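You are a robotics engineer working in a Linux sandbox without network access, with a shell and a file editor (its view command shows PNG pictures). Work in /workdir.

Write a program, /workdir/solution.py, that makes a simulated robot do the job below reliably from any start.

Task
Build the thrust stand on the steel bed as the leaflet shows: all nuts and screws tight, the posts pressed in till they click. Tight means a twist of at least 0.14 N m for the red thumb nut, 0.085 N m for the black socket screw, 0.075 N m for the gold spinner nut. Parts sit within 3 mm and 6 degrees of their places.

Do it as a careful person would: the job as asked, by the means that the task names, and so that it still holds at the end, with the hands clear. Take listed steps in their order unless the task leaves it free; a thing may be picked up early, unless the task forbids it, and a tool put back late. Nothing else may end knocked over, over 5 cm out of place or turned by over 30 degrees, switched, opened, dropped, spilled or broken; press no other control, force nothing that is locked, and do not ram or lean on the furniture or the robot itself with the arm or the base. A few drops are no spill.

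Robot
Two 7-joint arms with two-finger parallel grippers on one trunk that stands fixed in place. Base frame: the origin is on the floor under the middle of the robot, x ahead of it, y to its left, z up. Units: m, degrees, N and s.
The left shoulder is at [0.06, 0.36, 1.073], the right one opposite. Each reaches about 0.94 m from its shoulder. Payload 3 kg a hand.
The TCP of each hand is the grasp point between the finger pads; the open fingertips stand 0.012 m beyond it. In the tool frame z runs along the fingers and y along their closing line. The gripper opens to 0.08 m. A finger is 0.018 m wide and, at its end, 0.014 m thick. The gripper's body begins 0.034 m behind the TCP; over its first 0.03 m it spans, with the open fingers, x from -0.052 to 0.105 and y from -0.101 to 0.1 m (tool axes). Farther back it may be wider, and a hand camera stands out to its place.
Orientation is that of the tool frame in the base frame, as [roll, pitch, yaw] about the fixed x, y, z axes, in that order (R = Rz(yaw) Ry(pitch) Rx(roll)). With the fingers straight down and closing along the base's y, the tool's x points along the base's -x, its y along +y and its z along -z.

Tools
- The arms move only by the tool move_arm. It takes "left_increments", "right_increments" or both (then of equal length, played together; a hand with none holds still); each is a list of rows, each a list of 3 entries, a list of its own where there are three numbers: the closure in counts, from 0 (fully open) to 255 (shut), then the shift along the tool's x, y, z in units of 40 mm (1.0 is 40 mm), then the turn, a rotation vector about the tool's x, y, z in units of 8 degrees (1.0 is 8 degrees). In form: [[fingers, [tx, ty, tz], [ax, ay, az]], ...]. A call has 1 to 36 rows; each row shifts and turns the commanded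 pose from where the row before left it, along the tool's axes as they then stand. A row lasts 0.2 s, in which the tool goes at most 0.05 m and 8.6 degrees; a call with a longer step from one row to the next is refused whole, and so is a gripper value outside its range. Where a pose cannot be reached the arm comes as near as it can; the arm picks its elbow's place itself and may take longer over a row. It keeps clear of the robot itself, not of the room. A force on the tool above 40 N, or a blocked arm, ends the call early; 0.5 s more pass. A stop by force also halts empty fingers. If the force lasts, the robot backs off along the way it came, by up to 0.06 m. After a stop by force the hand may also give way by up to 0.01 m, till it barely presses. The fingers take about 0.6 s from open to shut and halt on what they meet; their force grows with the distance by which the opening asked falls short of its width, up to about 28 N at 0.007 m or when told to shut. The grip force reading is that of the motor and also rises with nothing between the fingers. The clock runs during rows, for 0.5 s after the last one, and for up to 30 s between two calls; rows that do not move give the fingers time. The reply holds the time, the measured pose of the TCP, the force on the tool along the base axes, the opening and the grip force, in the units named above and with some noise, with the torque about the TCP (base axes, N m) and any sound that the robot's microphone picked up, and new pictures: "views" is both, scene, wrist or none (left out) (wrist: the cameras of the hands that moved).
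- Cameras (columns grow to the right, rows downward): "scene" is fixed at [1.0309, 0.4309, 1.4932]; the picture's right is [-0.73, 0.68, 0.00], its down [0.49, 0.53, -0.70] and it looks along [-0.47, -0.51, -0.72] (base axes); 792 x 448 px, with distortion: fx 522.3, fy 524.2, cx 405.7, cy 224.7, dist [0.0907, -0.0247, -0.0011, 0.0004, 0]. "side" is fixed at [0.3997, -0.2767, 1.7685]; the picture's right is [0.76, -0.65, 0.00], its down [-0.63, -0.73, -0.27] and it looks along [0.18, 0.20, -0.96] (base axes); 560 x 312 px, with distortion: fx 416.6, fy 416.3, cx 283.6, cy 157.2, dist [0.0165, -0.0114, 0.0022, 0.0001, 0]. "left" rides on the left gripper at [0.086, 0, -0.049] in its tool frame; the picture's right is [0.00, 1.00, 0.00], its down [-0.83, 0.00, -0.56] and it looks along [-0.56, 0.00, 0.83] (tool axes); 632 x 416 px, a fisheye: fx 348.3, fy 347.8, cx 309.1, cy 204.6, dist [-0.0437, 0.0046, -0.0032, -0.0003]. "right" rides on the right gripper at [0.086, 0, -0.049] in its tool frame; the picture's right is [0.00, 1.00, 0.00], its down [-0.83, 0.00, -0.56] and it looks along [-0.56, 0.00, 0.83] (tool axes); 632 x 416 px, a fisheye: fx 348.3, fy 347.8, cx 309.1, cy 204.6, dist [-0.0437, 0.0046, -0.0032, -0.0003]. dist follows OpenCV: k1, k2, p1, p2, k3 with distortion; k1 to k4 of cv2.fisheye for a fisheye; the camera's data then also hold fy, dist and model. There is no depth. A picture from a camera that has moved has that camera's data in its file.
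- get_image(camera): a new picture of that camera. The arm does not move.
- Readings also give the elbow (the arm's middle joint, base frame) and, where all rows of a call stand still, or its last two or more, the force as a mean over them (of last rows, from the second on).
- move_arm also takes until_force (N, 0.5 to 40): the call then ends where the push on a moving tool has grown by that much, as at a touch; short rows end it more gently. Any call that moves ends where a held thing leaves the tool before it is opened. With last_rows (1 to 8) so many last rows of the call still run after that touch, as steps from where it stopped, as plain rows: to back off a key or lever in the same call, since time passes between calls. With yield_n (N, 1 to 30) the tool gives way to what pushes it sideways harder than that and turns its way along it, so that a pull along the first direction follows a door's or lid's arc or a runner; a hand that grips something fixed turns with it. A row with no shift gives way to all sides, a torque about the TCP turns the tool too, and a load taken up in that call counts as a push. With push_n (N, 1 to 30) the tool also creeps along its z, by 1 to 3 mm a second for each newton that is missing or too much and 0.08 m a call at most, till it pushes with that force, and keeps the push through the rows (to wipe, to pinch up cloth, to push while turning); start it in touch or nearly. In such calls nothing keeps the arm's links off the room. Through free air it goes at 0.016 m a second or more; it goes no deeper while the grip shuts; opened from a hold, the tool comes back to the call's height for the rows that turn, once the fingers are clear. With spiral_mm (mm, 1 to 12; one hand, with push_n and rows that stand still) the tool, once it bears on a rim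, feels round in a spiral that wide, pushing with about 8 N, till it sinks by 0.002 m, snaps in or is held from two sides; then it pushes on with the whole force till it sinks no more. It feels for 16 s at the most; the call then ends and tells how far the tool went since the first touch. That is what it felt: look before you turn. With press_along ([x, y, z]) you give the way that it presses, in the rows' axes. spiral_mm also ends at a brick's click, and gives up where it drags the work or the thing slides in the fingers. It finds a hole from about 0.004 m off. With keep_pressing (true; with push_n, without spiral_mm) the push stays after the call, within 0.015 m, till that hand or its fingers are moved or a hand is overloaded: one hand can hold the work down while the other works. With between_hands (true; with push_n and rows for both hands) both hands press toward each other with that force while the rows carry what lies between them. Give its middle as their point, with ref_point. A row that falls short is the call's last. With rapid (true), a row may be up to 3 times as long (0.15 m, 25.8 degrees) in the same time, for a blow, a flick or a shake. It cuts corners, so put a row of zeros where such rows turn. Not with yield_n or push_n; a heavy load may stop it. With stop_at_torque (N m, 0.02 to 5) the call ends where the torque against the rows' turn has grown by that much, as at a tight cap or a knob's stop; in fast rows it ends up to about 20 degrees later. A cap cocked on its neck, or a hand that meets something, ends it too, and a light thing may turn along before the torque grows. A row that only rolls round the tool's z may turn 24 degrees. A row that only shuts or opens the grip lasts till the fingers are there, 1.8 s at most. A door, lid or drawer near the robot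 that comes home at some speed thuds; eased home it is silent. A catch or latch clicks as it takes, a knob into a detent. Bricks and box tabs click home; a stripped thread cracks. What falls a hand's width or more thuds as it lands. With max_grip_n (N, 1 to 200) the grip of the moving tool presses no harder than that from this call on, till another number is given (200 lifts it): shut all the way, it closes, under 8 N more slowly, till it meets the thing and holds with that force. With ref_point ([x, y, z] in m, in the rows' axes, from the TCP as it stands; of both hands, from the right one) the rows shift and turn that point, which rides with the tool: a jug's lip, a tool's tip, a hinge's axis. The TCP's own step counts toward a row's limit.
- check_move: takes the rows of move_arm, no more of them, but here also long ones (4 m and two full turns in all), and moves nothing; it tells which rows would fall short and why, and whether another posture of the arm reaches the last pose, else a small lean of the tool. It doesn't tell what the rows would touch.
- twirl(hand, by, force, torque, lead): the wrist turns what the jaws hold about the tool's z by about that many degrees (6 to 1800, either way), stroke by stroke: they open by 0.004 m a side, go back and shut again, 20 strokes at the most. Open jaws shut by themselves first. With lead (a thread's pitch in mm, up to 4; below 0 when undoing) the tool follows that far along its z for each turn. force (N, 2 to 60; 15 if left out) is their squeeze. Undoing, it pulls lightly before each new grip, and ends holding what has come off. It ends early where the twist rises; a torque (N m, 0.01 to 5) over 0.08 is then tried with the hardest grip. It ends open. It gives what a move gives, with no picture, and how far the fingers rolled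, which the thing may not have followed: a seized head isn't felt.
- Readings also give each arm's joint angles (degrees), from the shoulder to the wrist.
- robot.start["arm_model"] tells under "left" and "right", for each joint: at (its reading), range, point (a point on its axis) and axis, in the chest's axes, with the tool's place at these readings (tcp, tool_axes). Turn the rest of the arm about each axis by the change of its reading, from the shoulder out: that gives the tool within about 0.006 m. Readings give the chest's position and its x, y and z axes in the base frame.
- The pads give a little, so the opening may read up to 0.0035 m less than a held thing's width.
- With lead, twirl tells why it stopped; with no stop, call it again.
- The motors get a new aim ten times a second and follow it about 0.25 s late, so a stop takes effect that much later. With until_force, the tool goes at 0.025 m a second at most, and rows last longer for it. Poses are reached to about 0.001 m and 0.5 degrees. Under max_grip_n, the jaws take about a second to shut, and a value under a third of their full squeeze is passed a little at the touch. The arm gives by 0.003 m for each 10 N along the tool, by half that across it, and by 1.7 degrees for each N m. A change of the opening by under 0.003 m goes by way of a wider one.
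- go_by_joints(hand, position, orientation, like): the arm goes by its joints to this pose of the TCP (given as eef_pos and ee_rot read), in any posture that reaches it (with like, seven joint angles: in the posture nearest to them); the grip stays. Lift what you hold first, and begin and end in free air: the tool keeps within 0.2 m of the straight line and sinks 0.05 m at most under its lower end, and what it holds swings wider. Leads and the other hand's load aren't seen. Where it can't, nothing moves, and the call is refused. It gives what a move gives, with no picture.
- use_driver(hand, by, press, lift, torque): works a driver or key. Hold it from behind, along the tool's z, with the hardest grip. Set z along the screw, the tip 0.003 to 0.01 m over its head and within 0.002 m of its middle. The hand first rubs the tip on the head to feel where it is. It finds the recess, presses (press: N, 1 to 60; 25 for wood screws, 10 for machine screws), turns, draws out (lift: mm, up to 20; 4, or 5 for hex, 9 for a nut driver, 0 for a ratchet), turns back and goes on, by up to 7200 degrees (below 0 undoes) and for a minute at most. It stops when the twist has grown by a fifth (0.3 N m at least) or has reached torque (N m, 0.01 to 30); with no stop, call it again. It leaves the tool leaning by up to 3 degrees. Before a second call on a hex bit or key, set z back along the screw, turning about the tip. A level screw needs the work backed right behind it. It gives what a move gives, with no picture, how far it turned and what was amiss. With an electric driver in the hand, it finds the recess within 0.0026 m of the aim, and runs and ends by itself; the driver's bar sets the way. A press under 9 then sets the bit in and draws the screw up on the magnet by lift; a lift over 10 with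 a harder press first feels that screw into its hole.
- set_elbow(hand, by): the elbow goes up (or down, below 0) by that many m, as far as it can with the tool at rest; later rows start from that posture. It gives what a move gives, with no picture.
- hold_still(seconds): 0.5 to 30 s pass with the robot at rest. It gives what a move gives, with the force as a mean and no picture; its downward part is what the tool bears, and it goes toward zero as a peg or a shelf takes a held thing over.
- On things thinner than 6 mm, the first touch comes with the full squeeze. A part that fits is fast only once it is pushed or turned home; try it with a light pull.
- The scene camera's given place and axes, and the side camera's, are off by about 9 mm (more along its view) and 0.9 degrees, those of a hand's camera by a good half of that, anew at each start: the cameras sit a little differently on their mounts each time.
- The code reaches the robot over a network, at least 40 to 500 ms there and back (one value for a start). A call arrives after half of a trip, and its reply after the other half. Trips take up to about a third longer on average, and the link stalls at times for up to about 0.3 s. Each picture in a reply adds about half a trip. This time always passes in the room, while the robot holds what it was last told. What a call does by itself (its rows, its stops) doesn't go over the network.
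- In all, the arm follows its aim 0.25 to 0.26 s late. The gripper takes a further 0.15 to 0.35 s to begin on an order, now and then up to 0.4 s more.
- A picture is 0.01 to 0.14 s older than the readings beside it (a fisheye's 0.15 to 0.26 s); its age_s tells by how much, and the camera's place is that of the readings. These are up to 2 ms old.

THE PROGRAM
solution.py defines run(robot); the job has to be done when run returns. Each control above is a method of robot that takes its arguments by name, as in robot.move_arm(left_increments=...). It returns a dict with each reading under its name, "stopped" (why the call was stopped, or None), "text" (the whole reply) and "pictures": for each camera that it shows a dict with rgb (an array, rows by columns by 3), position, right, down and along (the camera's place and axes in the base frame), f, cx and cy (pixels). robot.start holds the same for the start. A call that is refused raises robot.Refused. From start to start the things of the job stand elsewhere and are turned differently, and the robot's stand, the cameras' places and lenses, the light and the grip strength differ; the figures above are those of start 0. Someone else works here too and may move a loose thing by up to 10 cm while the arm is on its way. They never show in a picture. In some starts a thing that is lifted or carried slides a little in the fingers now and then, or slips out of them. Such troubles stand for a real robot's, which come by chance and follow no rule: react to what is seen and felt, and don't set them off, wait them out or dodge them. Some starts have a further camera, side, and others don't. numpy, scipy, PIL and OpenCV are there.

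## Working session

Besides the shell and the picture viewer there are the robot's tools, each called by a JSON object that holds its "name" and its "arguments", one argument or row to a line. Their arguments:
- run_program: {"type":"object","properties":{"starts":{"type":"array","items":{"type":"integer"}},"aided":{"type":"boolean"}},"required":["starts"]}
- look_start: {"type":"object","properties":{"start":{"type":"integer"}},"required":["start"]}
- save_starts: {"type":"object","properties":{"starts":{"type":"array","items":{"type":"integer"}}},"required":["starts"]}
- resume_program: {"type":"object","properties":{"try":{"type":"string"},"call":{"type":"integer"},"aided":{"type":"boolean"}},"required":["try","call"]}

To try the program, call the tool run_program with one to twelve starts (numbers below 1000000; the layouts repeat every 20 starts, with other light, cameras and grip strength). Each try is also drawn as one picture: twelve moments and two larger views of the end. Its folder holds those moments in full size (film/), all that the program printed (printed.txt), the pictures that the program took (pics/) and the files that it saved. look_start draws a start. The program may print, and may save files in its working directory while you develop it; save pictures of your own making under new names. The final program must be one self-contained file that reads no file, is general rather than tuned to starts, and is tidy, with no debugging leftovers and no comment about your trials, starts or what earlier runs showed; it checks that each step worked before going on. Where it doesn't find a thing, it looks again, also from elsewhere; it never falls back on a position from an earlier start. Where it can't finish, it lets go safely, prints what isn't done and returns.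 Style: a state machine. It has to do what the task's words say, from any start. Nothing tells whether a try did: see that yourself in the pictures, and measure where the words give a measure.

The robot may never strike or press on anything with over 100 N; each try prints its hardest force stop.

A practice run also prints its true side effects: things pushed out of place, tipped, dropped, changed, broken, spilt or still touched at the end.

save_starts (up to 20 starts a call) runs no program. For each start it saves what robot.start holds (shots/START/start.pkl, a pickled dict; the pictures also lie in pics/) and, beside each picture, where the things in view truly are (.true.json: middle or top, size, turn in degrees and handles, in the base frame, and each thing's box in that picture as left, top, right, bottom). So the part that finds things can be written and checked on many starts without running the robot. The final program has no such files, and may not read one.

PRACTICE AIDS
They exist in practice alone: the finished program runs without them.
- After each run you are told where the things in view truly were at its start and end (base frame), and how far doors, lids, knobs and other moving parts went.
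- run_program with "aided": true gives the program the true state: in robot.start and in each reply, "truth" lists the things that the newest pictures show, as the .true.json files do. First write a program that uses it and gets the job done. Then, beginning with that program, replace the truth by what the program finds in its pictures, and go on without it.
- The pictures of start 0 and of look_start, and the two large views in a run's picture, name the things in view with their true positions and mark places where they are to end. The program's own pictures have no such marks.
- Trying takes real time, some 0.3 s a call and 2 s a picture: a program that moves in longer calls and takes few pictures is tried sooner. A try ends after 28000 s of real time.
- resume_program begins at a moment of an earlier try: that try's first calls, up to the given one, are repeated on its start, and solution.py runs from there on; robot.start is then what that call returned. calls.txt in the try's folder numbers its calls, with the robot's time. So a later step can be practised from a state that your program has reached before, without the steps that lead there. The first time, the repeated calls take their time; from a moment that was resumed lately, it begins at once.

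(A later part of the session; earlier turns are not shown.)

```bash
cd /workdir/dev; cat p4_arm.py p5_bench.py
```

```text
# --------------------------------------------------------------------------
# The arms
# --------------------------------------------------------------------------

ROW_SHIFT, ROW_TURN, MOST_ROWS = 40 * MM, 8.0, 36
SHUT = 255
LIGHT_TOUCH = 3.0


class Trouble(Exception):
    """Something did not go as it should."""


class Dropped(Trouble):
    """The held thing has left the fingers."""


class ArmModel:
    """Kinematics of one arm, from the joint axes that the robot reports."""

    def __init__(self, start, side):
        model = start["arm_model"][side]
        chest = np.array(start["chest position"], float)
        self.at = np.radians(model["at"])
        self.limits = np.radians(model["range"])
        self.points = np.array(model["point"], float) + chest
        self.axes = unit(model["axis"])
        self.tool = shift(*(np.array(model["tcp"]) + chest))
        self.tool[:3, :3] = Rotation.from_matrix(np.array(model["tool_axes"]).T).as_matrix()
        self.sense = float(np.sign(self.axes[0, 2]))

    def forward(self, joints):
        """Tool poses, joint points and joint axes for rows of joint angles."""
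        pose = np.tile(np.eye(4), (len(joints), 1, 1))
        points, axes = [], []
        for point, axis, angle in zip(self.points, self.axes, (joints - self.at).T):
            points.append(pose[:, :3, :3] @ point + pose[:, :3, 3])
            axes.append(pose[:, :3, :3] @ axis)
            step = np.tile(np.eye(4), (len(joints), 1, 1))
            step[:, :3, :3] = Rotation.from_rotvec(angle[:, None] * axis).as_matrix()
            step[:, :3, 3] = point - step[:, :3, :3] @ point
            pose = pose @ step
        return pose @ self.tool, np.stack(points, 1), np.stack(axes, 1)

    def solve(self, poses):
        """Joint angles for each pose with the elbow upright, and how many
        degrees they stay inside their limits (below 0: out of reach)."""
        poses = np.asarray(poses)
        ahead = poses[:, :3, 3] - 0.3 * poses[:, :3, 2] - self.points[0]
        bearing = np.arctan2(ahead[:, 1], ahead[:, 0])
        yaw = np.arctan2(-poses[:, 0, 1], poses[:, 1, 1])
        joints = np.tile(np.radians([0.0, 25.0, 0.0, 125.0, 0.0, 40.0, 0.0]), (len(poses), 1))
        joints[:, 0], joints[:, 6] = self.sense * bearing, self.sense * (bearing - yaw)
        free = [0, 1, 3, 4, 5, 6]
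        for _ in range(20):
            tool, points, axes = self.forward(joints)
            twist = Rotation.from_matrix(poses[:, :3, :3] @ tool[:, :3, :3].transpose(0, 2, 1)).as_rotvec()
            miss = np.hstack([poses[:, :3, 3] - tool[:, :3, 3], 0.2 * twist])
            if np.abs(miss).max() < 1e-4:
                break
            slope = np.concatenate([np.cross(axes, tool[:, None, :3, 3] - points), 0.2 * axes], -1)[:, free]
            normal = slope @ slope.transpose(0, 2, 1) + 1e-5 * np.eye(6)
            step = np.linalg.solve(normal, slope @ miss[..., None])[..., 0]
            joints[:, free] += step / np.maximum(1, np.abs(step).max(1, keepdims=True) / 0.4)
        middle = self.limits.mean(1)
        joints = middle + wrap(joints - middle, 2 * math.pi)
        room = np.degrees(np.minimum(joints - self.limits[:, 0], self.limits[:, 1] - joints))
        # A nearly straight elbow or wrist is as bad as a limit.
        room[:, 3] = np.minimum(room[:, 3], np.degrees(joints[:, 3]) - 28)
        room[:, 5] = np.minimum(room[:, 5], np.degrees(joints[:, 5]) - 5)
        return joints, np.where(np.abs(miss).max(1) < 5e-4, room.min(1), -1.0)

    def links(self, joints):
        """Points (rows, points, 3) that enclose the arm's links."""
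        _, points, axes = self.forward(joints)
        elbow, wrist = points[:, 3], points[:, 4]
        balls = [(points[:, 2], 0.065), ((points[:, 0] + points[:, 2]) / 2, 0.065),
                 (elbow + 0.055 * axes[:, 3], 0.062), (elbow - 0.055 * axes[:, 3], 0.062),
                 (0.7 * elbow + 0.3 * wrist, 0.075), (0.35 * elbow + 0.65 * wrist, 0.06),
                 (wrist, 0.055), (wrist + 0.07 * axes[:, 5], 0.06)]
        outward = unit([way for way in itertools.product((-1, 0, 1), (-1, 0, 1), (-1, 0)) if any(way)])
        return np.concatenate([centre[:, None] + radius * outward for centre, radius in balls], 1)


class Hand:
    """One arm with its gripper and camera.

    pose is the measured pose of the tool and aim the commanded one. While the
    hand holds a thing, its load, hold is that thing's pose in the tool frame."""

    def __init__(self, robot, side):
        self.robot, self.side = robot, side
        self.arm = ArmModel(robot.start, side)
        self.mount = np.eye(4)
        self.closure = 0
        self.load = self.hold = self.grasp = None
        self.sounds = ""
        self._read(robot.start)
        self.aim = self.pose

    def _read(self, reply):
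        self.pose = shift(*reply[f"{self.side}_eef_pos"])
        self.pose[:3, :3] = Rotation.from_euler("xyz", reply[f"{self.side}_ee_rot"], degrees=True).as_matrix()
        self.joints = np.radians(reply[f"{self.side}_joint angles"])
        self.opening = reply[f"{self.side}_gripper_width"]
        self.stop = reply["stopped"] or ""
        self.sounds += "".join(line for line in reply["text"].splitlines() if line.startswith("heard"))

    def _call(self, control, keeps_aim=True, **arguments):
        try:
            reply = control(**arguments)
        except self.robot.Refused as refusal:
            self.aim = self.pose
            raise Trouble(f"a move was refused: {refusal}") from refusal
        self._read(reply)
        if self.stop or not keeps_aim:
            self.aim = self.pose
        if self.load and ("left the tool" in self.stop or self.opening < 2 * MM):
            raise Dropped(f"the {self.load.kind.name} has slipped out of the fingers")
        return reply

    def _play(self, rows, **options):
        return self._call(self.robot.move_arm, **{f"{self.side}_increments": rows}, **options)

    def _rows_to(self, goal, stride):
        twist = pose_twist(inverse(self.aim) @ goal)
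        count = max(1, math.ceil(np.linalg.norm(twist[:3]) / stride),
                    math.ceil(math.degrees(np.linalg.norm(twist[3:])) / ROW_TURN))
        step, spin = twist[:3] / count, twist[3:] / count
        self.aim = goal
        return [[self.closure, (Rotation.from_rotvec(-index * spin).apply(step) / ROW_SHIFT).tolist(),
                 (np.degrees(spin) / ROW_TURN).tolist()] for index in range(count)]

    def _still_rows(self, count=1):
        return [[self.closure, [0, 0, 0], [0, 0, 0]]] * count

    def follow(self, poses, stride=ROW_SHIFT):
        """Goes through free air, in straight lines from pose to pose."""
        rows = [row for pose in poses for row in self._rows_to(pose, stride)]
        for first in range(0, len(rows), MOST_ROWS):
            self._play(rows[first:first + MOST_ROWS])
            if self.stop:
                raise Trouble(f"the {self.side} arm was stopped on its way: {self.stop}")

    def rise(self, height):
        self.follow([raised(self.aim, height)], 20 * MM)

    def lower(self, depth, force=LIGHT_TOUCH, stride=4 * MM):
        """Goes straight down till it touches something; tells whether it did."""
        start = self.aim
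        self._play(self._rows_to(raised(start, -depth), max(stride, depth / 30)), until_force=force)
        if "row's line" in self.stop:
            self.aim = raised(start, self.pose[2, 3] - start[2, 3])
        return bool(self.stop)

    def feel_down(self, force, spiral_mm):
        """Feels round for a hole under the load and pushes it in."""
        down = self.pose[:3, :3].T @ -UP
        self._play(self._still_rows(4), keeps_aim=False, push_n=force, spiral_mm=spiral_mm,
                   press_along=down.tolist())

    def home_in(self, goal, point=(0, 0, 0)):
        """Takes out what the arm misses a pose by, at a point of the tool frame."""
        for _ in range(4):
            about = shift(*apply(self.pose, point))
            miss = pose_twist(inverse(about) @ goal @ inverse(self.pose) @ about)
            if np.hypot(*miss[:2]) < 0.3 * MM and abs(miss[2]) < MM and np.degrees(np.abs(miss[3:]).max()) < 0.45:
                break
            self.follow([about @ twist_pose(0.75 * miss) @ inverse(about) @ self.aim])

    def take_posture(self, pose):
        """Goes to a pose by the joints, which brings the elbow upright."""
        joints, _ = self.arm.solve([pose])
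        angles = Rotation.from_matrix(pose[:3, :3]).as_euler("xyz", degrees=True)
        self._call(self.robot.go_by_joints, hand=self.side, position=pose[:3, 3].tolist(),
                   orientation=angles.tolist(), like=np.degrees(joints[0]).tolist())
        self.aim = self.pose if self.stop else pose

    def ask_opening(self, width):
        self.closure = int(np.clip(round(SHUT * (1 - width / FULL_OPENING)), 0, SHUT))

    def set_opening(self, width):
        self.ask_opening(width)
        self._play(self._still_rows())

    def let_go(self, width):
        self.load = None
        self.set_opening(width)

    def look(self):
        reply = self._play(self._still_rows(), views="wrist")
        return View(reply["pictures"][self.side], self.mount, self.pose, self.opening)

    def twirl(self, degrees, lead, torque):
        self._call(self.robot.twirl, keeps_aim=False, hand=self.side, by=degrees, force=30,
                   lead=math.copysign(lead, degrees), torque=torque)
        self.ask_opening(self.opening)

    def work_driver(self, degrees, torque):
        self._call(self.robot.use_driver, keeps_aim=False, hand=self.side, by=degrees,
                   press=10, lift=5, torque=torque)


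# --------------------------------------------------------------------------
# The bench: what is known to stand where
# --------------------------------------------------------------------------

USUAL_BENCH_HEIGHT = 0.74
TALLEST_THING = 0.28
MAT_TO_WALL = 43 * MM
SURE_MERIT, LEAST_MERIT = 0.42, 0.25


class Relief:
    """How high things stand over each spot of the bench, with a tight, a fair
    and a wide margin round them."""
    CELL = 1.5 * MM
    CORNER = np.array([0.05, -0.95])
    SIZE = np.array([800, 1100])
    TIGHT, FAIR, WIDE = range(3)

    def __init__(self, things, floor):
        heights = np.full(self.SIZE, floor, np.float32)
        for thing in things:
            for corners, planes in thing.kind.shape.solids:
                self._add_solid(heights, apply(thing.pose, corners), planes @ inverse(thing.pose))
        self.layers = []
        for size, repeats in ((3, 1), (5, 1), (5, 3)):
            disc = cv2.getStructuringElement(cv2.MORPH_ELLIPSE, (size, size))
            heights = cv2.dilate(heights, disc, iterations=repeats)
            self.layers.append(heights)

    def cells(self, points):
        return np.clip(np.rint((points[..., :2] - self.CORNER) / self.CELL).astype(int), 0, self.SIZE - 1)

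    def _add_solid(self, heights, corners, planes):
        cells = self.cells(corners)
        window = tuple(slice(low, high + 1) for low, high in zip(cells.min(0), cells.max(0)))
        spots = np.moveaxis(np.mgrid[window], 0, -1) * self.CELL + self.CORNER
        rise = np.where(np.abs(planes[:, 2]) < 1e-9, 1e-9, planes[:, 2])
        limits = -(spots @ planes[:, :2].T + planes[:, 3]) / rise
        top, bottom = limits[..., rise > 0].min(-1), limits[..., rise < 0].max(-1)
        heights[window] = np.where(top > bottom, np.maximum(heights[window], top), heights[window])

    def headroom(self, points, margin):
        """How far each row of points stays above the relief."""
        cells = self.cells(points)
        return (points[..., 2] - self.layers[margin][cells[..., 0], cells[..., 1]]).min(-1)


class Bench:
    """The things on the bench, its mat, and the wall on its right."""

    def __init__(self):
        self.height = USUAL_BENCH_HEIGHT
        self.unseen_height = TALLEST_THING
        self.mat = None
        self.things = []
        self._relief = (None, None)

    def add(self, name, pose=None):
        self.things.append(Thing(KINDS[name], pose))
        return self.things[-1]

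    def named(self, name):
        return [thing for thing in self.things if thing.kind.name == name]

    def known(self, skip=None):
        return [thing for thing in self.things if thing.pose is not None and thing is not skip]

    def blockers(self, skip=None):
        return [(thing.kind.shape, thing.pose) for thing in self.known(skip)]

    def relief(self, skip=None):
        floor = self.height + self.unseen_height
        state = floor, [thing.pose.tobytes() for thing in self.known(skip)]
        if state != self._relief[0]:
            self._relief = state, Relief(self.known(skip), floor)
        return self._relief[1]

    def wall_gap(self, points):
        """How far each row of points stays from the wall."""
        wall = -1.0 if self.mat is None else self.mat[1][0] - MAT_TO_WALL
        return points[..., 1].min(-1) - wall

    def overlap(self, shape, pose, skip=None):
        """How deep a shape at a pose would stand in the known things."""
        depths = [0.0]
        for thing in self.known(skip):
            other = thing.kind.shape
            if np.linalg.norm(thing.centre - apply(pose, shape.centre)) < shape.radius + other.radius:
                between = inverse(thing.pose) @ pose
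                depths.append(other.depth(apply(between, shape.probes)).min())
                depths.append(shape.depth(apply(inverse(between), other.probes)).min())
                depths.append(other.depth(apply(between, shape.solids[0][0].mean(0)[None]))[0])
        return -min(depths)

    def find_mat(self, views, area):
        top = TopView(views, area, self.height, 2 * MM)
        green = cv2.morphologyEx(np.uint8(top.paint("green") > 0.5), cv2.MORPH_OPEN, np.ones((7, 7)))
        xs, ys = top.xs[green.sum(0) > 40], top.ys[green.sum(1) > 40]
        if len(xs) < 50 or len(ys) < 50:
            raise Trouble("the mat is not in sight")
        self.mat = (xs[0], xs[-1]), (ys[0], ys[-1])

    def detect(self, kind, views, area, support=0.0, fall=(0, 0), count=5):
        """Where a thing that is not known yet may lie, on a support of the given
        height: (merit, pose) pairs, best first."""
        shape = kind.shape
        rest = raised(resting(shape, *fall), self.height + support)
        if fall == (0, 0):
            level, period = rest[2, 3] + kind.level * MM, kind.period
        else:
            level, period = np.percentile(apply(rest, shape.points)[:, 2], 70), 360 * (fall != (0, 180))
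        stride = np.clip(math.degrees(5 * MM / shape.radius), 5, 20)
        yaws = np.linspace(0, period, max(1, round(period / stride)), endpoint=False)
        if kind.name == "leaflet":
            yaws, period = np.arange(-30, 31, 2.5), 0
        found = []
        for spot in likely_spots(shape, rest, level, yaws, views, area, count):
            frame = upright_frame(shape, spot)
            seeing = nearest_views(frame[:3, 3], views) or views
            for pose in [spot, frame @ turn("z", 180) @ inverse(frame) @ spot][:1 + (period == 360)]:
                if self.overlap(shape, pose) < 4 * MM:
                    fit = settle_on(kind, pose, seeing, self.blockers(), max(4, shape.radius / MM / 12))
                    if self.overlap(shape, fit[1]) < 2 * MM:
                        found.append(fit)
        return sorted(found, key=lambda fit: -fit[0])


def area_round(point, half_x, half_y=None):
    half_y = half_y or half_x
    return (point[0] - half_x, point[0] + half_x), (point[1] - half_y, point[1] + half_y)


def common_area(first, second):
    """What two areas share, or None."""
    shared = [(max(a[0], b[0]), min(a[1], b[1])) for a, b in zip(first, second)]
    return shared if all(low < high for low, high in shared) else None
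```

```bash
cd /workdir/dev; cat p6_plan.py; sed -n 1,260p p7_job.py
```

```text
# --------------------------------------------------------------------------
# Planning: poses that are in reach and clear of everything, and ways to them
# --------------------------------------------------------------------------

PAD_MIDDLE = (0, 4)
PAD_SPOTS = (PAD_MIDDLE, (2.5, 4), (-2.5, 4), (0, 7), (5.5, 5), (-5.5, 5), (0, 9.5),
             (4, 8), (-4, 8), (6.5, 9.5), (-6.5, 9.5))
TILTS = range(-45, 46, 5)
LIFT_TO_SPARE = 0.09


@dataclass
class Grasp:
    hold: np.ndarray      # pose of the thing in the tool frame
    contact: np.ndarray   # where the pads touch it, in the tool frame
    width: float
    opening: float        # of the fingers before and after


def strains(bench, hand, tools, opening, skip=None):
    """A cost for each tool pose: 0 with room to spare, infinite if it can't be taken."""
    _, firsts, copies = np.unique(tools.reshape(-1, 16).round(4) + 0.0, axis=0,
                                  return_index=True, return_inverse=True)
    tools, relief = tools[firsts], bench.relief(skip)
    costs = np.zeros(len(tools))

    def charge(chosen, room, least, ample):
        costs[chosen] += np.where(room < least, np.inf, ramp(room, ample, least))
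        return np.flatnonzero(np.isfinite(costs))

    alive = np.arange(len(tools))
    for shape, margin, least in ((fingers(opening), Relief.TIGHT, 0.9 * MM), (HAND, Relief.FAIR, 4 * MM)):
        alive = charge(alive, bench.wall_gap(apply_each(tools[alive], shape.corners)), 4 * MM, 20 * MM)
        points = apply_each(tools[alive], shape.cloud)
        costs[alive] += 1.5 * (relief.headroom(points, margin + 1) < least)
        alive = charge(alive, relief.headroom(points, margin), least, 2 * least)
    for lift in (0, LIFT_TO_SPARE):
        if len(alive):
            joints, room = hand.arm.solve(raised(tools[alive], lift))
            links = hand.arm.links(joints)
            charge(alive, np.minimum(bench.wall_gap(links), relief.headroom(links, Relief.WIDE)), 4 * MM, 30 * MM)
            alive = charge(alive, room, 3, 18)
    return costs[copies.ravel()]


def turning_cost(hand, tools):
    """A small cost for turning the hand away from where it is."""
    cosines = np.einsum("ij,nij->n", hand.aim[:3, :3], tools[:, :3, :3]) / 2 - 0.5
    return 0.1 * np.arccos(np.clip(cosines, -1, 1))


def easiest(bench, hand, tools, opening, extra=0.0, skip=None):
    """The index of the best of some tool poses, or None."""
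    tools = np.asarray(tools)
    costs = strains(bench, hand, tools, opening, skip) + turning_cost(hand, tools) + extra
    return int(costs.argmin()) if np.isfinite(costs.min()) else None


def grip_frames(thing):
    """For each grip width, the tool frames that close on the thing with a level closing line."""
    down = -thing.pose[:3, 2] if lean_of(thing.pose) < 20 else -UP
    lines = [thing.pose[:3, :3] @ turn("z", yaw)[:3, 0] for _, yaw, _ in thing.kind.grips]
    most_slope = min(0.35, min(abs(line @ down) for line in lines) + 0.05)
    frames = {}
    for (point, _, width), line in zip(thing.kind.grips, lines):
        for side in (line, -line) if abs(line @ down) < most_slope else ():
            frame = shift(*apply(thing.pose, np.array(point) * MM))
            across = unit(np.cross(side, down))
            frame[:3, :3] = np.stack([across, side, np.cross(across, side)], 1)
            frames.setdefault(width * MM, []).append(frame)
    return frames


def plan_grasp(bench, hand, thing, goals, goal_costs, tilts=TILTS):
    """The best grasp that can be had both where the thing is and at one of the goals."""
    groups = []
    for rank, (width, frames) in enumerate(grip_frames(thing).items()):
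        for tilt, (x, z), spare in itertools.product(tilts, PAD_SPOTS, (16, 8)):
            cost = 3 * rank + abs(tilt) / 8 + math.dist((x, z), PAD_MIDDLE) / 4 + 2 * (spare < 16)
            groups.append((cost, width, frames, tilt, np.array([x, 0, z]) * MM, spare * MM))
    best_cost, best = np.inf, None
    for cost, width, frames, tilt, contact, spare in sorted(groups, key=lambda group: group[0]):
        if cost > best_cost - 0.5:
            break
        opening = min(FULL_OPENING, width + spare)
        tools = np.array(frames) @ turn("y", -tilt) @ shift(*-contact)
        costs = cost + strains(bench, hand, tools, opening, thing) + turning_cost(hand, tools)
        holds = inverse(tools) @ thing.pose
        alive = [index for index in np.flatnonzero(costs < best_cost)
                 if HAND.depth(apply(holds[index], thing.kind.shape.probes)).min() > 1.5 * MM]
        if alive:
            placing = (goals[None] @ inverse(holds[alive])[:, None]).reshape(-1, 4, 4)
            placing = strains(bench, hand, placing, opening, thing).reshape(len(alive), -1)
            costs = costs[alive] + (placing + goal_costs).min(1)
            if costs.min() < best_cost:
                best_cost, best = costs.min(), Grasp(holds[alive[costs.argmin()]], contact, width, opening)
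    return best


def plan_view(bench, hand, target, reach, yaw, tilt):
    """A tool pose from which the camera looks at a point, about as asked, or None."""
    options = list(itertools.product((1, 1.25, 1.6), range(-180, 180, 15), range(-30, 31, 10)))
    costs = np.array([8 * (farther - 1) + abs(aside) / 25 + abs(more) / 12 for farther, aside, more in options])
    tools = np.array([pointing_down(target, yaw + aside, tilt + more)
                      @ shift(*(-farther * reach * CAMERA_SIGHT - CAMERA_ON_TOOL))
                      for farther, aside, more in options])
    for chosen in (costs < 2, costs < 5, costs < np.inf):
        index = easiest(bench, hand, tools[chosen], FULL_OPENING, costs[chosen])
        if index is not None:
            return tools[chosen][index]
    return None


def plan_way(bench, hand, goal):
    """Poses that lead up and across, over everything in the way, to above a goal."""
    ends, _ = hand.arm.solve([hand.aim, goal])
    count = math.ceil(max(np.degrees(np.abs(ends[1] - ends[0]).max()) / 7, distance(hand.aim, goal) / 0.03))
    tools, _, _ = hand.arm.forward(np.linspace(*ends, max(count, 1) + 1))
    tools[0], tools[-1] = hand.aim, goal
    asked = FULL_OPENING * (1 - hand.closure / SHUT)
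    cloud = [HAND.cloud[::3], fingers(hand.opening).probes]
    cloud.append(apply(hand.hold, hand.load.kind.shape.probes) if hand.load else fingers(asked).probes)
    cloud = np.vstack(cloud)
    tools[:, 1, 3] += np.maximum(0, 15 * MM - bench.wall_gap(apply_each(tools, cloud)))
    points = apply_each(tools, cloud)
    room = np.minimum(bench.relief().headroom(points, Relief.WIDE) - (0.03 if hand.load else 0.02),
                      points[..., 2].min(1) - bench.height - 0.06)
    heights = np.pad(tools[:, 2, 3] - room, 1, "edge")
    heights = np.max([heights[:-2], heights[1:-1], heights[2:], np.linspace(*tools[[0, -1], 2, 3], len(tools))], 0)
    tools[:, 2, 3] = np.minimum(np.maximum.accumulate(heights), np.maximum.accumulate(heights[::-1])[::-1])
    return [raised(hand.aim, tools[0, 2, 3] - hand.aim[2, 3]), *tools, raised(goal, tools[-1, 2, 3] - goal[2, 3])]


def travel(bench, hand, goal):
    if distance(hand.aim, goal) < 8 * MM and angle_between(hand.aim, goal) < 4:
        hand.follow([goal])
        return
    way = plan_way(bench, hand, goal)
    stride = 0.035 if hand.load else 0.045
    hand.follow(way, stride)
    if abs(math.degrees(hand.joints[2])) > 15 or distance(hand.pose, way[-1]) > 6 * MM:
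        hand.take_posture(way[-1])
    if distance(hand.aim, goal) > 0.1 * MM:
        hand.follow([goal], stride)


# --------------------------------------------------------------------------
# The job, as the leaflet shows it
# --------------------------------------------------------------------------

@dataclass(eq=False)
class Step:
    """One part and its place. Lengths are in millimetres."""
    part: str
    base: str
    place: tuple          # in the frame of the base
    entry: float          # height over the place at which the part meets its guide
    loose: float = 0.0    # height at which it rests till it is fastened
    bias: float = 0.0     # degrees by which it is set against the drag of a later nut
    lead: float = 0.0     # pitch of a nut that the fingers turn
    torque: float = 0.0   # twist that tightens it
    push: float = 0.0     # force that presses it home
    presses: tuple = ()   # points of the part for a fingertip to press on


LEAFLET_STEPS = (
    Step("spacer", "bed", (np.mean(STUDS), 0, 0), 46),
    Step("load cell", "bed", (0, 0, 12), 34),
    *(Step("thumb nut", "bed", (x, 0, 34), 12, loose=6.5, lead=1.0, torque=0.2) for x in STUDS),
    Step("motor", "load cell", (0, 0, 14), 8),
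    *(Step("screw", "load cell", (x, 0, 16), 12, loose=5, torque=0.13) for x in sorted(SCREW_HOLES)),
    Step("driver", "driver stand", (0, 0, 4), 36),
    Step("propeller", "load cell", (0, 0, 48), 14, bias=2),
    Step("spinner nut", "load cell", (0, 0, 57), 5, loose=3, lead=0.8, torque=0.12),
    *(Step("post", "bed", (x, y, -8), 8, loose=1.7, push=18, presses=((0, 0, 75.5),)) for x, y in GUARD_SPOTS),
    Step("guard ring", "bed", (0, 0, 55.5), 12, push=9, presses=tuple((x, y, 16) for x, y in GUARD_SPOTS)),
)
SCREW_STEPS = [step for step in LEAFLET_STEPS if step.part == "screw"]
LOOSE_PARTS = ("guard ring", "load cell", "motor", "spacer", "propeller", "thumb nut", "spinner nut", "screw")
PEG_HEIGHT = 13 * MM

FIRST_LOOKS = ((0.5, -0.25), (0.5, 0.0), (0.6, -0.2), (0.5, -0.4))
PARKING = {"left": pointing_down((0.30, 0.62, 1.15)), "right": pointing_down((0.40, -0.36, 1.12))}
SURVEY_LOOKS = ((-0.1, -0.22, -25), (-0.1, 0.0, -25), (-0.1, 0.24, -25),
                (0.1, 0.24, -10), (0.1, 0.0, -10), (0.1, -0.22, -10))
CALIBRATION_LOOKS = ((0.2, -90, 0), (0.15, -90, -25), (0.2, 0, 15), (0.2, 0, -30),
                     (0.15, 90, -25), (0.2, 90, 0), (0.18, 170, -15))
MOUNT_DOUBT = spread(5, 5, 7, 0.6, 0.6, 0.6)
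HOVER = 70 * MM
MOST_SETBACKS = 12


class State(enum.Enum):
    PREPARE = enum.auto()
    SURVEY = enum.auto()
    NEXT_STEP = enum.auto()
    LOCATE = enum.auto()
    GRIP = enum.auto()
    STAGE = enum.auto()
    DRIVE = enum.auto()
    CARRY = enum.auto()
    SET_IN = enum.auto()
    CHECK = enum.auto()
    TWIRL = enum.auto()
    PRESS = enum.auto()
    RECOVER = enum.auto()
    INSPECT = enum.auto()
    GIVE_UP = enum.auto()
    DONE = enum.auto()


class Builder:
    """The state machine. Each state is the method of its name and returns the next state."""

    def __init__(self, robot):
        self.right, self.left = Hand(robot, "right"), Hand(robot, "left")
        self.hand = self.right
        self.bench = Bench()
        self.first_view = None
        self.surveyed = False
        self.step = self.thing = self.goal = None
        self.seated = {}       # step -> the thing that sits at its place
        self.fastened = set()
        self.done = set()
        self.tight_calls = 0
        self.setbacks = 0

    def run(self):
        state = State.PREPARE
        while state is not State.DONE:
            try:
                state = getattr(self, state.name.lower())()
            except Trouble as trouble:
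                print(f"Setback: {trouble}.")
                if isinstance(trouble, Dropped):
                    self.lose(self.hand.load, apply(self.hand.pose @ self.hand.hold, self.hand.load.kind.shape.centre))
                    self.hand.load = None
                self.setbacks += 1
                state = State.RECOVER if self.setbacks <= MOST_SETBACKS else State.GIVE_UP

    # ---- Looking -----------------------------------------------------------

    def look_at(self, target, reach, yaw=0.0, tilt=0.0):
        """A list with one view of the point, or with none if the hand can't get there."""
        tool = plan_view(self.bench, self.right, target, reach, yaw, tilt)
        if tool is None:
            return []
        self.right.ask_opening(FULL_OPENING)
        travel(self.bench, self.right, tool)
        return [self.right.look()]

    def look_twice_at(self, target, reach):
        yaw = wrap(yaw_of(self.right.aim) - 180)
        return self.look_at(target, reach, yaw, -10) + self.look_at(target, reach, yaw - math.copysign(90, yaw - 30), 0)

    def look_round(self, yaw=0.0):
        middle = self.bench.named("bed")[0].centre
        return [view for x, y, tilt in SURVEY_LOOKS
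                for view in self.look_at((middle[0] + x, middle[1] + y, self.bench.height), 0.3, yaw, tilt)]

    def whole_bench(self):
        return area_round(self.bench.named("bed")[0].centre + (0, 0.04, 0), 0.32, 0.48)

    def calibrate(self, views, reaches, marks_only=False):
        """Fits the camera's mount and the bed together; what else is known moves with the bed."""
        bed = self.bench.named("bed")[0]
        pose = refine(BED, bed.pose, views, bed.pose, spread(10, 10, 5, yaw=2), self.bench.blockers(bed),
                      reaches, marks_only, MOUNT_DOUBT)
        correction = pose @ inverse(bed.pose)
        for thing in self.bench.known():
            thing.pose = correction @ thing.pose
        self.bench.height = pose[2, 3] - 10 * MM

    def measure(self, thing):
        """Takes the place of a part on which others are to sit."""
        views = self.look_twice_at(apply(thing.pose, (0, 0, 0.02)), 0.15)
        shape, blockers = thing.kind.shape, self.bench.blockers(thing)
        level = flat(*thing.pose[:2, 3], self.bench.height + 22 * MM, yaw_of(thing.pose))
        score, pose = settle_on(thing.kind, level, views, blockers, 3) if views else (0, None)
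        if score < LEAST_MERIT:
            raise Trouble(f"the {thing.kind.name} can't be seen in its place")
        thing.pose = refine(shape, pose, views, pose, spread(0.5, 0.5, yaw=0.3), blockers, (1.5, 1, 1), True)

    def holders(self, kind):
        """Poses in which a thing of a kind would stand in a holder or sit on its guide."""
        poses = []
        if kind.name == "post":
            poses += [rack.pose @ shift(x * MM, 0, 6 * MM) for rack in self.bench.named("rack") for x in RACK_HOLES]
        if self.step and self.step.part == kind.name:
            poses += [raised(self.place(self.step), height * MM) for height in np.arange(0, self.step.entry + 5, 5)]
        taken = [thing.pose for thing in self.bench.known() if thing.kind is kind]
        return [pose for pose in poses if all(distance(pose, other) > 8 * MM for other in taken)]

    def fit_in_holder(self, kind, pose, views, skip=None):
        lean = min(8.0, 0.2 / kind.shape.radius)
        yaw = lean * (kind.period > 0)
        return fit_within(kind.shape, pose, views, self.bench.blockers(skip), kind.shape.centre * (1, 1, 0),
                          spread(0, 0, 3, lean / 2, lean / 2, yaw), spread(0.6, 0.6, 2, lean / 2, lean / 2, yaw))

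    def candidates(self, kind, views, area):
        """(merit, pose) pairs for all ways in which a thing may lie in an area, best first."""
        fits = [self.fit_in_holder(kind, pose, nearest_views(pose[:3, 3] + kind.shape.centre, views) or views)
                for pose in self.holders(kind) if common_area(area, area_round(pose[:3, 3], 5 * MM))]
        supports = [(0.0, area)]
        for name, height in (("bed", 10 * MM), ("propeller stand", PEG_HEIGHT), ("load cell", 44 * MM)):
            for below in self.bench.named(name):
                if below.pose is not None and (name != "load cell" or below in self.seated.values()):
                    corners = apply(below.pose, below.kind.shape.corners)
                    supports.append((height, common_area(area, zip(corners.min(0), corners.max(0)))))
        for (height, part), fall in itertools.product(supports, ((0, 0), *kind.falls)):
            if part:
                margin = kind.shape.radius + 15 * MM
                wider = [(low - margin, high + margin) for low, high in part]
                fits += self.bench.detect(kind, views, wider, height, fall, count=3)
        return sorted(fits, key=lambda fit: -fit[0])

    def examine(self, thing, pose):
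        """Looks closely at a spot where the thing may be; gives the best merit and pose."""
        kind, shape = thing.kind, thing.kind.shape
        middle = apply(pose, shape.centre)
        thing.pose = pose
        try:
            views = self.look_twice_at(middle, 0.13 + 0.7 * shape.radius)
        finally:
            thing.pose = None
        fits = self.candidates(kind, views, area_round(middle, 15 * MM)) if views else []
        for _, start in fits[:2] + [(0, pose)] * bool(views):
            score, propped = fit_within(shape, start, views, self.bench.blockers(), shape.centre,
                                        spread(3, 3, 6, 8, 8), spread(3, 3, 5, 10, 10, 5))
            fits.append((score - 0.1, propped))
        return best_of(fits)

    def look_at_load(self):
        """Brings the pose of the held thing up to date; tells how far it has shifted."""
        hand, shape = self.hand, self.hand.load.kind.shape
        view = hand.look()
        score, pose = fit_in_fingers(shape, hand.pose @ hand.hold, view, hand.grasp.contact)
        before = hand.hold
        if score > LEAST_MERIT:
            hand.hold = inverse(hand.pose) @ pose
        return np.linalg.norm(apply(hand.hold, shape.corners) - apply(before, shape.corners), axis=1).max()

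    # ---- Places ------------------------------------------------------------

    def place(self, step):
        return self.bench.named(step.base)[0].pose @ shift(*(np.array(step.place) * MM))

    def goals(self):
        """The poses in which the present part may be set in, and their costs."""
        step, period = self.step, self.thing.kind.period
        yaws = np.arange(0, 360, period or 7.5)
        rest = raised(self.place(step), step.loose * MM)
        costs = 10.0 * (np.abs(wrap(yaws)) > 10) * (step.part == "driver")
        return np.array([rest @ turn("z", yaw + step.bias) for yaw in yaws]), costs

    def sits(self, step, pose, height_mm):
        """Whether a pose is at the step's place, or no more than so high over it."""
        relative, kind = inverse(self.place(step)) @ pose, KINDS[step.part]
        turned = abs(wrap(yaw_of(relative), kind.period)) if kind.period else 0.0
        heights = apply(relative, kind.shape.corners)[:, 2] - kind.shape.corners[:, 2]
        return (np.hypot(*relative[:2, 3]) < 2.5 * MM and turned < 5 and lean_of(relative) < 10
                and -2.5 * MM < heights.mean() < height_mm * MM and heights.max() < (height_mm + 2) * MM)

    def is_in(self, pose):
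        """Whether the present part is far enough in to be fastened, or to stay."""
        step = self.step
        return self.sits(step, pose, step.entry + 1.5 if step.lead or step.presses else step.loose + 2)

    def staging_goals(self, hand):
        """Poses on a free spot of the mat in which the present part can be set down, and their costs."""
        thing, bench = self.thing, self.bench
        kind, relief = thing.kind, bench.relief(thing)
        free = cv2.distanceTransform(np.uint8(relief.layers[0] < bench.height + MM), cv2.DIST_L2, 5) * relief.CELL
        (front, back), (right, left) = bench.mat
        inset = kind.shape.radius + 20 * MM
        spots = np.mgrid[front + inset:back - inset:0.01, right + 0.12:left - inset:0.01].reshape(2, -1).T
        merits = np.minimum(free[tuple(relief.cells(spots).T)], inset + 40 * MM)
        for reaching in {hand, self.right}:
            span = np.linalg.norm(spots - reaching.arm.points[0, :2], axis=1)
            merits -= np.maximum(0, np.abs(span - 0.55) - 0.13) + 0.01 * np.abs(span - 0.55)
        rests = [(0, resting(kind.shape))]
        if thing.pose is not None and lean_of(thing.pose) > 30:
            leans = [lean for lean in (-kind.rights_itself, kind.rights_itself) if lean]
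            rests += [(3, resting(kind.shape, *fall)) for lean in leans for fall in ((lean, 0), (0, lean))]
            rests += [(20, resting(kind.shape, *fall)) for fall in kind.falls[:1] if lean_of(thing.pose) > 150 > max(fall)]
        options = list(itertools.product(rests, range(0, 360, 15)))
        spot = spots[merits.argmax()]
        return (np.array([flat(*spot, bench.height, yaw) @ rest for (_, rest), yaw in options]),
                np.array([float(cost) for (cost, _), _ in options]))

    # ---- Handling ----------------------------------------------------------

    def lose(self, thing, last_seen):
        thing.pose, thing.last_seen = None, last_seen
        self.seated = {step: other for step, other in self.seated.items() if other is not thing}

    def park(self, hand):
        travel(self.bench, hand, PARKING[hand.side])

    def come_down_to(self, tool):
        """Brings the open fingers down round something, from above it."""
        hand = self.hand
        touched = hand.lower(hand.aim[2, 3] - tool[2, 3] - 25 * MM)
        if not touched:
```

```bash
cd /workdir/dev; sed -n 260,700p p7_job.py
```

```text
        if not touched:
            hand.home_in(raised(tool, 25 * MM))
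            touched = hand.lower(hand.pose[2, 3] - tool[2, 3])
        return not touched or hand.pose[2, 3] - tool[2, 3] < 1.5 * MM

    def pick_up(self, grasp):
        """Grips the present part from above and lifts it."""
        hand, thing = self.hand, self.thing
        tool, pose, middle = thing.pose @ inverse(grasp.hold), thing.pose, thing.centre
        self.lose(thing, middle)
        if not self.come_down_to(tool):
            raise Trouble(f"the fingers met something on their way to the {thing.kind.name}")
        hand.set_opening(0)
        if not -4.5 * MM < hand.opening - grasp.width < 3 * MM or hand.opening < 2 * MM:
            hand.set_opening(grasp.opening)
            raise Trouble(f"the fingers did not get the {thing.kind.name}")
        x, _, z = apply(inverse(hand.pose) @ tool, grasp.contact) - grasp.contact
        hand.load, hand.grasp, hand.hold = thing, grasp, shift(x, 0, z) @ inverse(tool) @ pose
        hand.rise(45 * MM)

    def carry_over(self, goals, costs, height):
        """Takes the load to above the best of the goals, and tells which that is."""
        hand = self.hand
        tools = goals @ inverse(hand.hold)
        index = easiest(self.bench, hand, tools, hand.grasp.opening, costs)
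        if index is None:
            index = easiest(self.bench, hand, raised(tools, 4 * MM), hand.opening + 4 * MM, costs)
        if index is not None:
            travel(self.bench, hand, raised(tools[index], height))
            return goals[index]
        return None

    def put_aside(self):
        """Sets the load down on a free spot of the mat."""
        hand, thing = self.hand, self.hand.load
        goal = self.carry_over(*self.staging_goals(hand), 50 * MM)
        hand.lower(56 * MM if goal is not None else hand.pose[2, 3] - self.bench.height, stride=3 * MM)
        self.lose(thing, apply(hand.pose @ hand.hold, thing.kind.shape.centre))
        hand.let_go(hand.grasp.opening)
        hand.rise(HOVER)

    def after_seating(self, pose):
        """Notes that the present part sits at its place, and tells what it needs next."""
        step, thing = self.step, self.thing
        thing.pose, self.seated[step] = pose, thing
        if step.lead and step not in self.fastened:
            return State.TWIRL
        if step.presses and step not in self.fastened:
            return State.PRESS
        if (step.lead or step.presses) and not self.sits(step, pose, 1.6):
            self.fastened.discard(step)
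            raise Trouble(f"the {step.part} is not right down")
        if step.part == "driver":
            del self.seated[step]
            if not self.fastened.issuperset(SCREW_STEPS):
                return State.NEXT_STEP
        self.done.add(step)
        return State.NEXT_STEP

    # ---- The states --------------------------------------------------------

    def prepare(self):
        """Clears the left arm away and finds the bed."""
        self.bench = Bench()
        self.park(self.left)
        for x, y in FIRST_LOOKS:
            self.right.ask_opening(FULL_OPENING)
            travel(self.bench, self.right, pointing_down((x, y, 1.15), 0, -15) @ shift(*-CAMERA_ON_TOOL))
            self.first_view = self.right.look()
            score, pose = best_of(self.bench.detect(KINDS["bed"], [self.first_view], area_round((0.62, -0.2), 0.4, 0.55)))
            if score > SURE_MERIT:
                self.bench.add("bed", pose)
                self.bench.find_mat([self.first_view], self.whole_bench())
                return State.SURVEY
        raise Trouble("the steel bed is not in sight")

    def survey(self):
        """Finds everything on the bench, and how the hand's camera sits."""
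        bench, area = self.bench, self.whole_bench()
        bench.unseen_height = KINDS["driver"].shape.height + 15 * MM
        views = [self.first_view] + self.look_round()
        self.calibrate(views, (12, 10, 8, 6, 4, 3, 2, 1.5, 1))
        bench.find_mat(views, area)
        for name in ("leaflet", "driver stand", "rack"):
            score, pose = best_of(bench.detect(KINDS[name], views, bench.mat, count=8))
            if score < LEAST_MERIT:
                raise Trouble(f"the {name} is not in sight")
            bench.add(name, pose)
        bench.add("driver", bench.named("driver stand")[0].pose @ shift(z=4 * MM))
        for pose in self.holders(KINDS["post"]):
            bench.add("post", pose)
        for name in LOOSE_PARTS:
            fits = bench.detect(KINDS[name], views, area, PEG_HEIGHT * (name == "propeller"), count=6)
            for _ in (step for step in LEAFLET_STEPS if step.part == name):
                score, pose = best_of([fit for fit in fits if bench.overlap(KINDS[name].shape, fit[1]) < 2 * MM])
                bench.add(name, pose if score > LEAST_MERIT else None)
        for propeller in (thing for thing in bench.named("propeller") if thing.pose is not None):
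            score, pose = best_of(bench.detect(KINDS["propeller stand"], views, area_round(propeller.centre, 0.04)))
            bench.add("propeller stand", pose if score > LEAST_MERIT / 2 else None)
        bench.unseen_height = 0.0
        bed = bench.named("bed")[0]
        close = [view for reach, yaw, tilt in CALIBRATION_LOOKS for view in self.look_at(bed.pose[:3, 3], reach, yaw, tilt)]
        self.calibrate(views + close, (8, 6, 4, 3, 2, 1.5, 1))
        self.calibrate(views + close, (2, 1.5, 1, 1), marks_only=True)
        if len(close) < 3 or merit(BED, bed.pose, close, bench.blockers(bed)) < SURE_MERIT:
            raise Trouble("the views of the bed do not agree")
        self.surveyed = True
        return State.NEXT_STEP

    def next_step(self):
        waiting = [step for step in LEAFLET_STEPS if step not in self.done]
        if not waiting:
            return State.INSPECT
        step = waiting[0]
        if step is not self.step:
            if step.part == "motor":
                self.measure(self.bench.named(step.base)[0])
            self.step, self.setbacks, self.tight_calls = step, 0, 0
        if step in self.seated:
            self.thing = self.seated[step]
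            return State.CHECK
        spare = [thing for thing in self.bench.named(step.part) if thing not in self.seated.values()]
        just_lost = [thing for thing in spare if thing.pose is None and thing.last_seen is not None]
        self.thing = (just_lost or sorted(spare, key=lambda thing: 999 if thing.pose is None else lean_of(thing.pose) // 20))[0]
        return State.LOCATE if self.thing.pose is None else State.GRIP

    def locate(self):
        """Searches for the present part: where it was last, then all over the bench."""
        thing = self.thing
        for nearby in (True, False)[thing.last_seen is None:]:
            if nearby:
                views = self.look_twice_at((*thing.last_seen[:2], self.bench.height + 20 * MM), 0.27)
                area = area_round(thing.last_seen, 0.13)
            else:
                views, area = self.look_round(yaw=(0, 45, -45)[self.setbacks % 3]), self.whole_bench()
            examined = []
            for score, pose in self.candidates(thing.kind, views, area) if views else ():
                middle = apply(pose, thing.kind.shape.centre)
                if score < LEAST_MERIT / 2 or len(examined) == 3:
                    break
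                if all(np.linalg.norm(middle - other) > 20 * MM for other in examined):
                    examined.append(middle)
                    score, pose = self.examine(thing, pose)
                    if score > max(LEAST_MERIT, SURE_MERIT - 0.03 * self.setbacks):
                        thing.pose = pose
                        if self.is_in(pose) and (self.step.part != "driver" or self.fastened.issuperset(SCREW_STEPS)):
                            return self.after_seating(pose)
                        return State.NEXT_STEP
        self.setbacks += 2
        raise Trouble(f"the {thing.kind.name} can't be found")

    def grip(self):
        """Looks at the part once more from just above, and picks it up."""
        hand, thing, looked = self.hand, self.thing, False
        for _ in range(4):
            grasp = plan_grasp(self.bench, hand, thing, *self.goals())
            if grasp is None:
                return State.STAGE
            hover = raised(thing.pose @ inverse(grasp.hold), HOVER)
            looked &= distance(hand.aim, hover) < 8 * MM and angle_between(hand.aim, hover) < 10
            hand.ask_opening(grasp.opening)
            travel(self.bench, hand, hover)
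            if looked:
                break
            views, looked = [hand.look()], True
            if thing.kind.shape.height > 50 * MM and lean_of(thing.pose) < 20:
                score, pose = self.fit_in_holder(thing.kind, thing.pose, views, thing)
            else:
                score, pose = settle_on(thing.kind, thing.pose, views, self.bench.blockers(thing), 4)
            if score < (LEAST_MERIT if self.setbacks else SURE_MERIT):
                self.lose(thing, thing.centre)
                raise Trouble(f"the {thing.kind.name} is no longer where it was")
            thing.pose = pose
        else:
            raise Trouble(f"no steady view of the {thing.kind.name} was had")
        self.pick_up(grasp)
        self.look_at_load()
        return State.DRIVE if self.step.part == "driver" else State.CARRY

    def stage(self):
        """Moves a part that can't go straight to its place to a free spot, upright if it can."""
        self.setbacks += 1
        for hand in (self.right, self.left):
            grasp = plan_grasp(self.bench, hand, self.thing, *self.staging_goals(hand))
            if grasp is not None:
                break
        else:
            self.lose(self.thing, self.thing.centre)
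            raise Trouble(f"no hand can get at the {self.step.part}")
        if hand is self.left:
            self.park(self.right)
        self.hand = hand
        hand.ask_opening(grasp.opening)
        travel(self.bench, hand, raised(self.thing.pose @ inverse(grasp.hold), HOVER))
        self.pick_up(grasp)
        self.put_aside()
        return State.RECOVER if self.setbacks <= MOST_SETBACKS else State.GIVE_UP

    def drive(self):
        """Tightens the next loose screw with the driver that the hand holds."""
        hand = self.hand
        step = next((step for step in SCREW_STEPS if step not in self.fastened), None)
        if step is None or step not in self.seated:
            return State.CARRY
        screw = self.seated[step]
        tip_goal = (*self.place(step)[:2, 3], screw.pose[2, 3] + SCREW.height + 6 * MM)
        uprights = np.array([pointing_down(tip_goal, yaw) for yaw in range(0, 360, 15)])
        index = easiest(self.bench, hand, uprights @ shift(*-hand.hold[:3, 3]), hand.opening)
        if index is None:
            raise Trouble("the driver can't be brought over the screw")
        upright = uprights[index]
        travel(self.bench, hand, raised(upright @ shift(*-hand.hold[:3, 3]), 30 * MM))
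        self.look_at_load()
        tip = hand.hold[:3, 3]
        if 180 - lean_of(hand.hold) > 2.5:
            self.setbacks += 1
            return State.CARRY
        if hand.lower(hand.pose[2, 3] - (upright @ shift(*-tip))[2, 3]):
            raise Trouble("the driver's tip met something over the screw")
        hand.home_in(upright @ shift(*-tip), tip)
        for _ in range(10):
            hand.work_driver(3600, step.torque)
            if hand.stop:
                break
            hand.follow([pointing_down(apply(hand.pose, tip), yaw_of(hand.pose) - 180) @ shift(*-tip)])
        stop = hand.stop
        hand.rise(40 * MM)
        score, pose = self.fit_in_holder(screw.kind, raised(self.place(step), 2.5 * MM), [hand.look()], screw)
        if score < LEAST_MERIT / 2:
            self.lose(screw, screw.centre)
            self.done.discard(step)
            raise Trouble("the screw is no longer in its hole")
        screw.pose = pose
        if "twist" not in stop or not self.sits(step, pose, 1.6):
            raise Trouble(f"the screw is not tight yet ({stop or 'it turns on'})")
        self.fastened.add(step)
        return State.DRIVE

    def carry(self):
        """Takes the part to above its place and sees how it sits in the fingers."""
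        for _ in range(3):
            self.goal = self.carry_over(*self.goals(), (self.step.entry - self.step.loose + 35) * MM)
            if self.goal is None:
                break
            if self.look_at_load() < 4 * MM:
                return State.SET_IN
        self.put_aside()
        raise Trouble(f"the {self.step.part} has to be gripped anew")

    def set_in(self):
        """Lowers the part on to its guide, feels it in and lets go."""
        hand, step = self.hand, self.step
        tool = self.goal @ inverse(hand.hold)
        start = raised(tool, (step.entry - step.loose + 3) * MM)
        foot = apply(hand.hold, hand.load.kind.shape.centre * (1, 1, 0))

        def height():
            return (apply(hand.pose @ hand.hold, hand.load.kind.shape.centre) - apply(self.goal, hand.load.kind.shape.centre))[2]

        hand.follow([raised(tool, hand.aim[2, 3] - tool[2, 3])])
        if hand.lower(hand.aim[2, 3] - start[2, 3]):
            raise Trouble(f"the {step.part} touched something too early")
        hand.home_in(start, foot)
        hand.sounds = ""
        hand.lower(height() + 2 * MM, stride=2 * MM)
        if step.push or height() > 1.5 * MM:
            hand.feel_down(step.push or 7, min(6, 3 + self.setbacks))
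        if height() > 2.5 * MM:
            self.look_at_load()
            if height() > max(2.5, 0.4 * (step.entry - step.loose)) * MM:
                if self.setbacks % 4 == 3 and step.part != "driver":
                    hand.rise(step.entry * MM + 10 * MM)
                    self.put_aside()
                raise Trouble(f"the {step.part} did not go in")
        self.thing.pose, self.seated[step] = self.goal, self.thing
        hand.let_go(hand.grasp.opening)
        if step.part == "post" and "snap" in hand.sounds:
            self.fastened.add(step)
        hand.rise(60 * MM)
        return State.CHECK

    def check(self):
        """Sees that the part sits at its place."""
        step, thing = self.step, self.thing
        if np.hypot(*(self.hand.pose[:2, 3] - thing.centre[:2])) < thing.kind.shape.radius:
            views = [self.hand.look()]
        else:
            views = self.look_at(thing.centre, 0.13 + thing.kind.shape.radius)
        place = self.place(step)
        place = place @ turn("z", yaw_of(inverse(place) @ thing.pose))
        heights = np.arange(0, step.entry + 1, 5) if step.lead else [step.loose / 2]
        score, pose = best_of([self.fit_in_holder(thing.kind, raised(place, height * MM), views, thing)
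                               for height in heights if views])
        if score < SURE_MERIT - 0.1 or not self.is_in(pose):
            self.lose(thing, thing.centre)
            raise Trouble(f"the {step.part} is not seen at its place")
        return self.after_seating(pose)

    def twirl(self):
        """Turns the nut on with the fingers; it is tight when the twist has stopped two calls running."""
        hand, step, nut = self.hand, self.step, self.thing
        place = self.place(step)
        spot = (*place[:2, 3], max(nut.pose[2, 3], place[2, 3]) + 15.5 * MM)
        opening = (nut.kind.grips[0][2] + 12) * MM
        tools = [pointing_down(spot, yaw) for yaw in range(0, 360, 15)]
        index = easiest(self.bench, hand, tools, opening, skip=nut)
        if index is None:
            raise Trouble(f"the fingers can't get round the {step.part}")
        hand.ask_opening(opening)
        travel(self.bench, hand, raised(tools[index], 50 * MM))
        if not self.come_down_to(tools[index]):
            raise Trouble(f"the fingers met something on their way to the {step.part}")
        if self.tight_calls and not self.sits(step, nut.pose, 2):
            hand.twirl(-300, step.lead, 2 * step.torque)
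            self.setbacks += 2
        hand.twirl(1800, step.lead, step.torque)
        self.tight_calls = self.tight_calls + 1 if "torque" in hand.stop else 0
        if self.tight_calls >= 2:
            self.fastened.add(step)
        self.setbacks += 0.5
        hand.set_opening(opening)
        hand.rise(50 * MM)
        return State.CHECK if self.setbacks <= MOST_SETBACKS else State.GIVE_UP

    def press(self):
        """Presses the part home with the shut fingers."""
        hand, step, thing = self.hand, self.step, self.thing
        hand.ask_opening(0)
        for point in apply(thing.pose, np.array(step.presses) * MM):
            tools = [pointing_down(point + 18 * MM * UP, yaw) for yaw in range(0, 360, 30)]
            index = easiest(self.bench, hand, tools, 0)
            if index is None:
                raise Trouble(f"the fingers can't get at the {step.part}")
            travel(self.bench, hand, raised(tools[index], 20 * MM))
            self.come_down_to(tools[index])
            hand.lower((12 + step.entry) * MM, step.push, stride=MM)
            hand.rise(30 * MM)
        self.fastened.add(step)
        self.look_at(thing.centre, 0.13 + thing.kind.shape.radius, wrap(yaw_of(hand.aim) - 180))
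        return State.CHECK

    def recover(self):
        """Gets the hands clear and takes the job up again."""
        hand = self.hand
        if hand.pose[2, 3] < self.bench.height + 0.2:
            hand.rise(50 * MM)
        if hand is self.left:
            if hand.load:
                self.put_aside()
            self.park(hand)
            self.hand = self.right
        if not self.surveyed:
            return State.PREPARE
        if self.hand.load:
            return State.DRIVE if self.step.part == "driver" else State.CARRY
        return State.NEXT_STEP

    def inspect(self):
        """Takes a last look at the finished stand and clears the hand away."""
        views = self.look_twice_at(self.place(LEAFLET_STEPS[-1])[:3, 3], 0.22)
        for step, thing in self.seated.items():
            if step.part in ("propeller", "guard ring") and views:
                _, pose = self.fit_in_holder(thing.kind, thing.pose, views, thing)
                if not self.sits(step, pose, 2):
                    print(f"The {step.part} is not quite at its place.")
        self.park(self.right)
        print("The thrust stand is built.")
        return State.DONE

    def give_up(self):
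        """Lets go safely and tells what is not done."""
        for action in (self.put_aside,) * bool(self.hand.load) + (lambda: self.park(self.hand),):
            try:
                action()
            except Trouble as trouble:
                print(f"Setback: {trouble}.")
        undone = [step.part for step in LEAFLET_STEPS
                  if step not in self.done or (step in SCREW_STEPS and step not in self.fastened)]
        print("Not done: " + ", ".join(undone) + ".")
        return State.DONE


def run(robot):
    Builder(robot).run()
```

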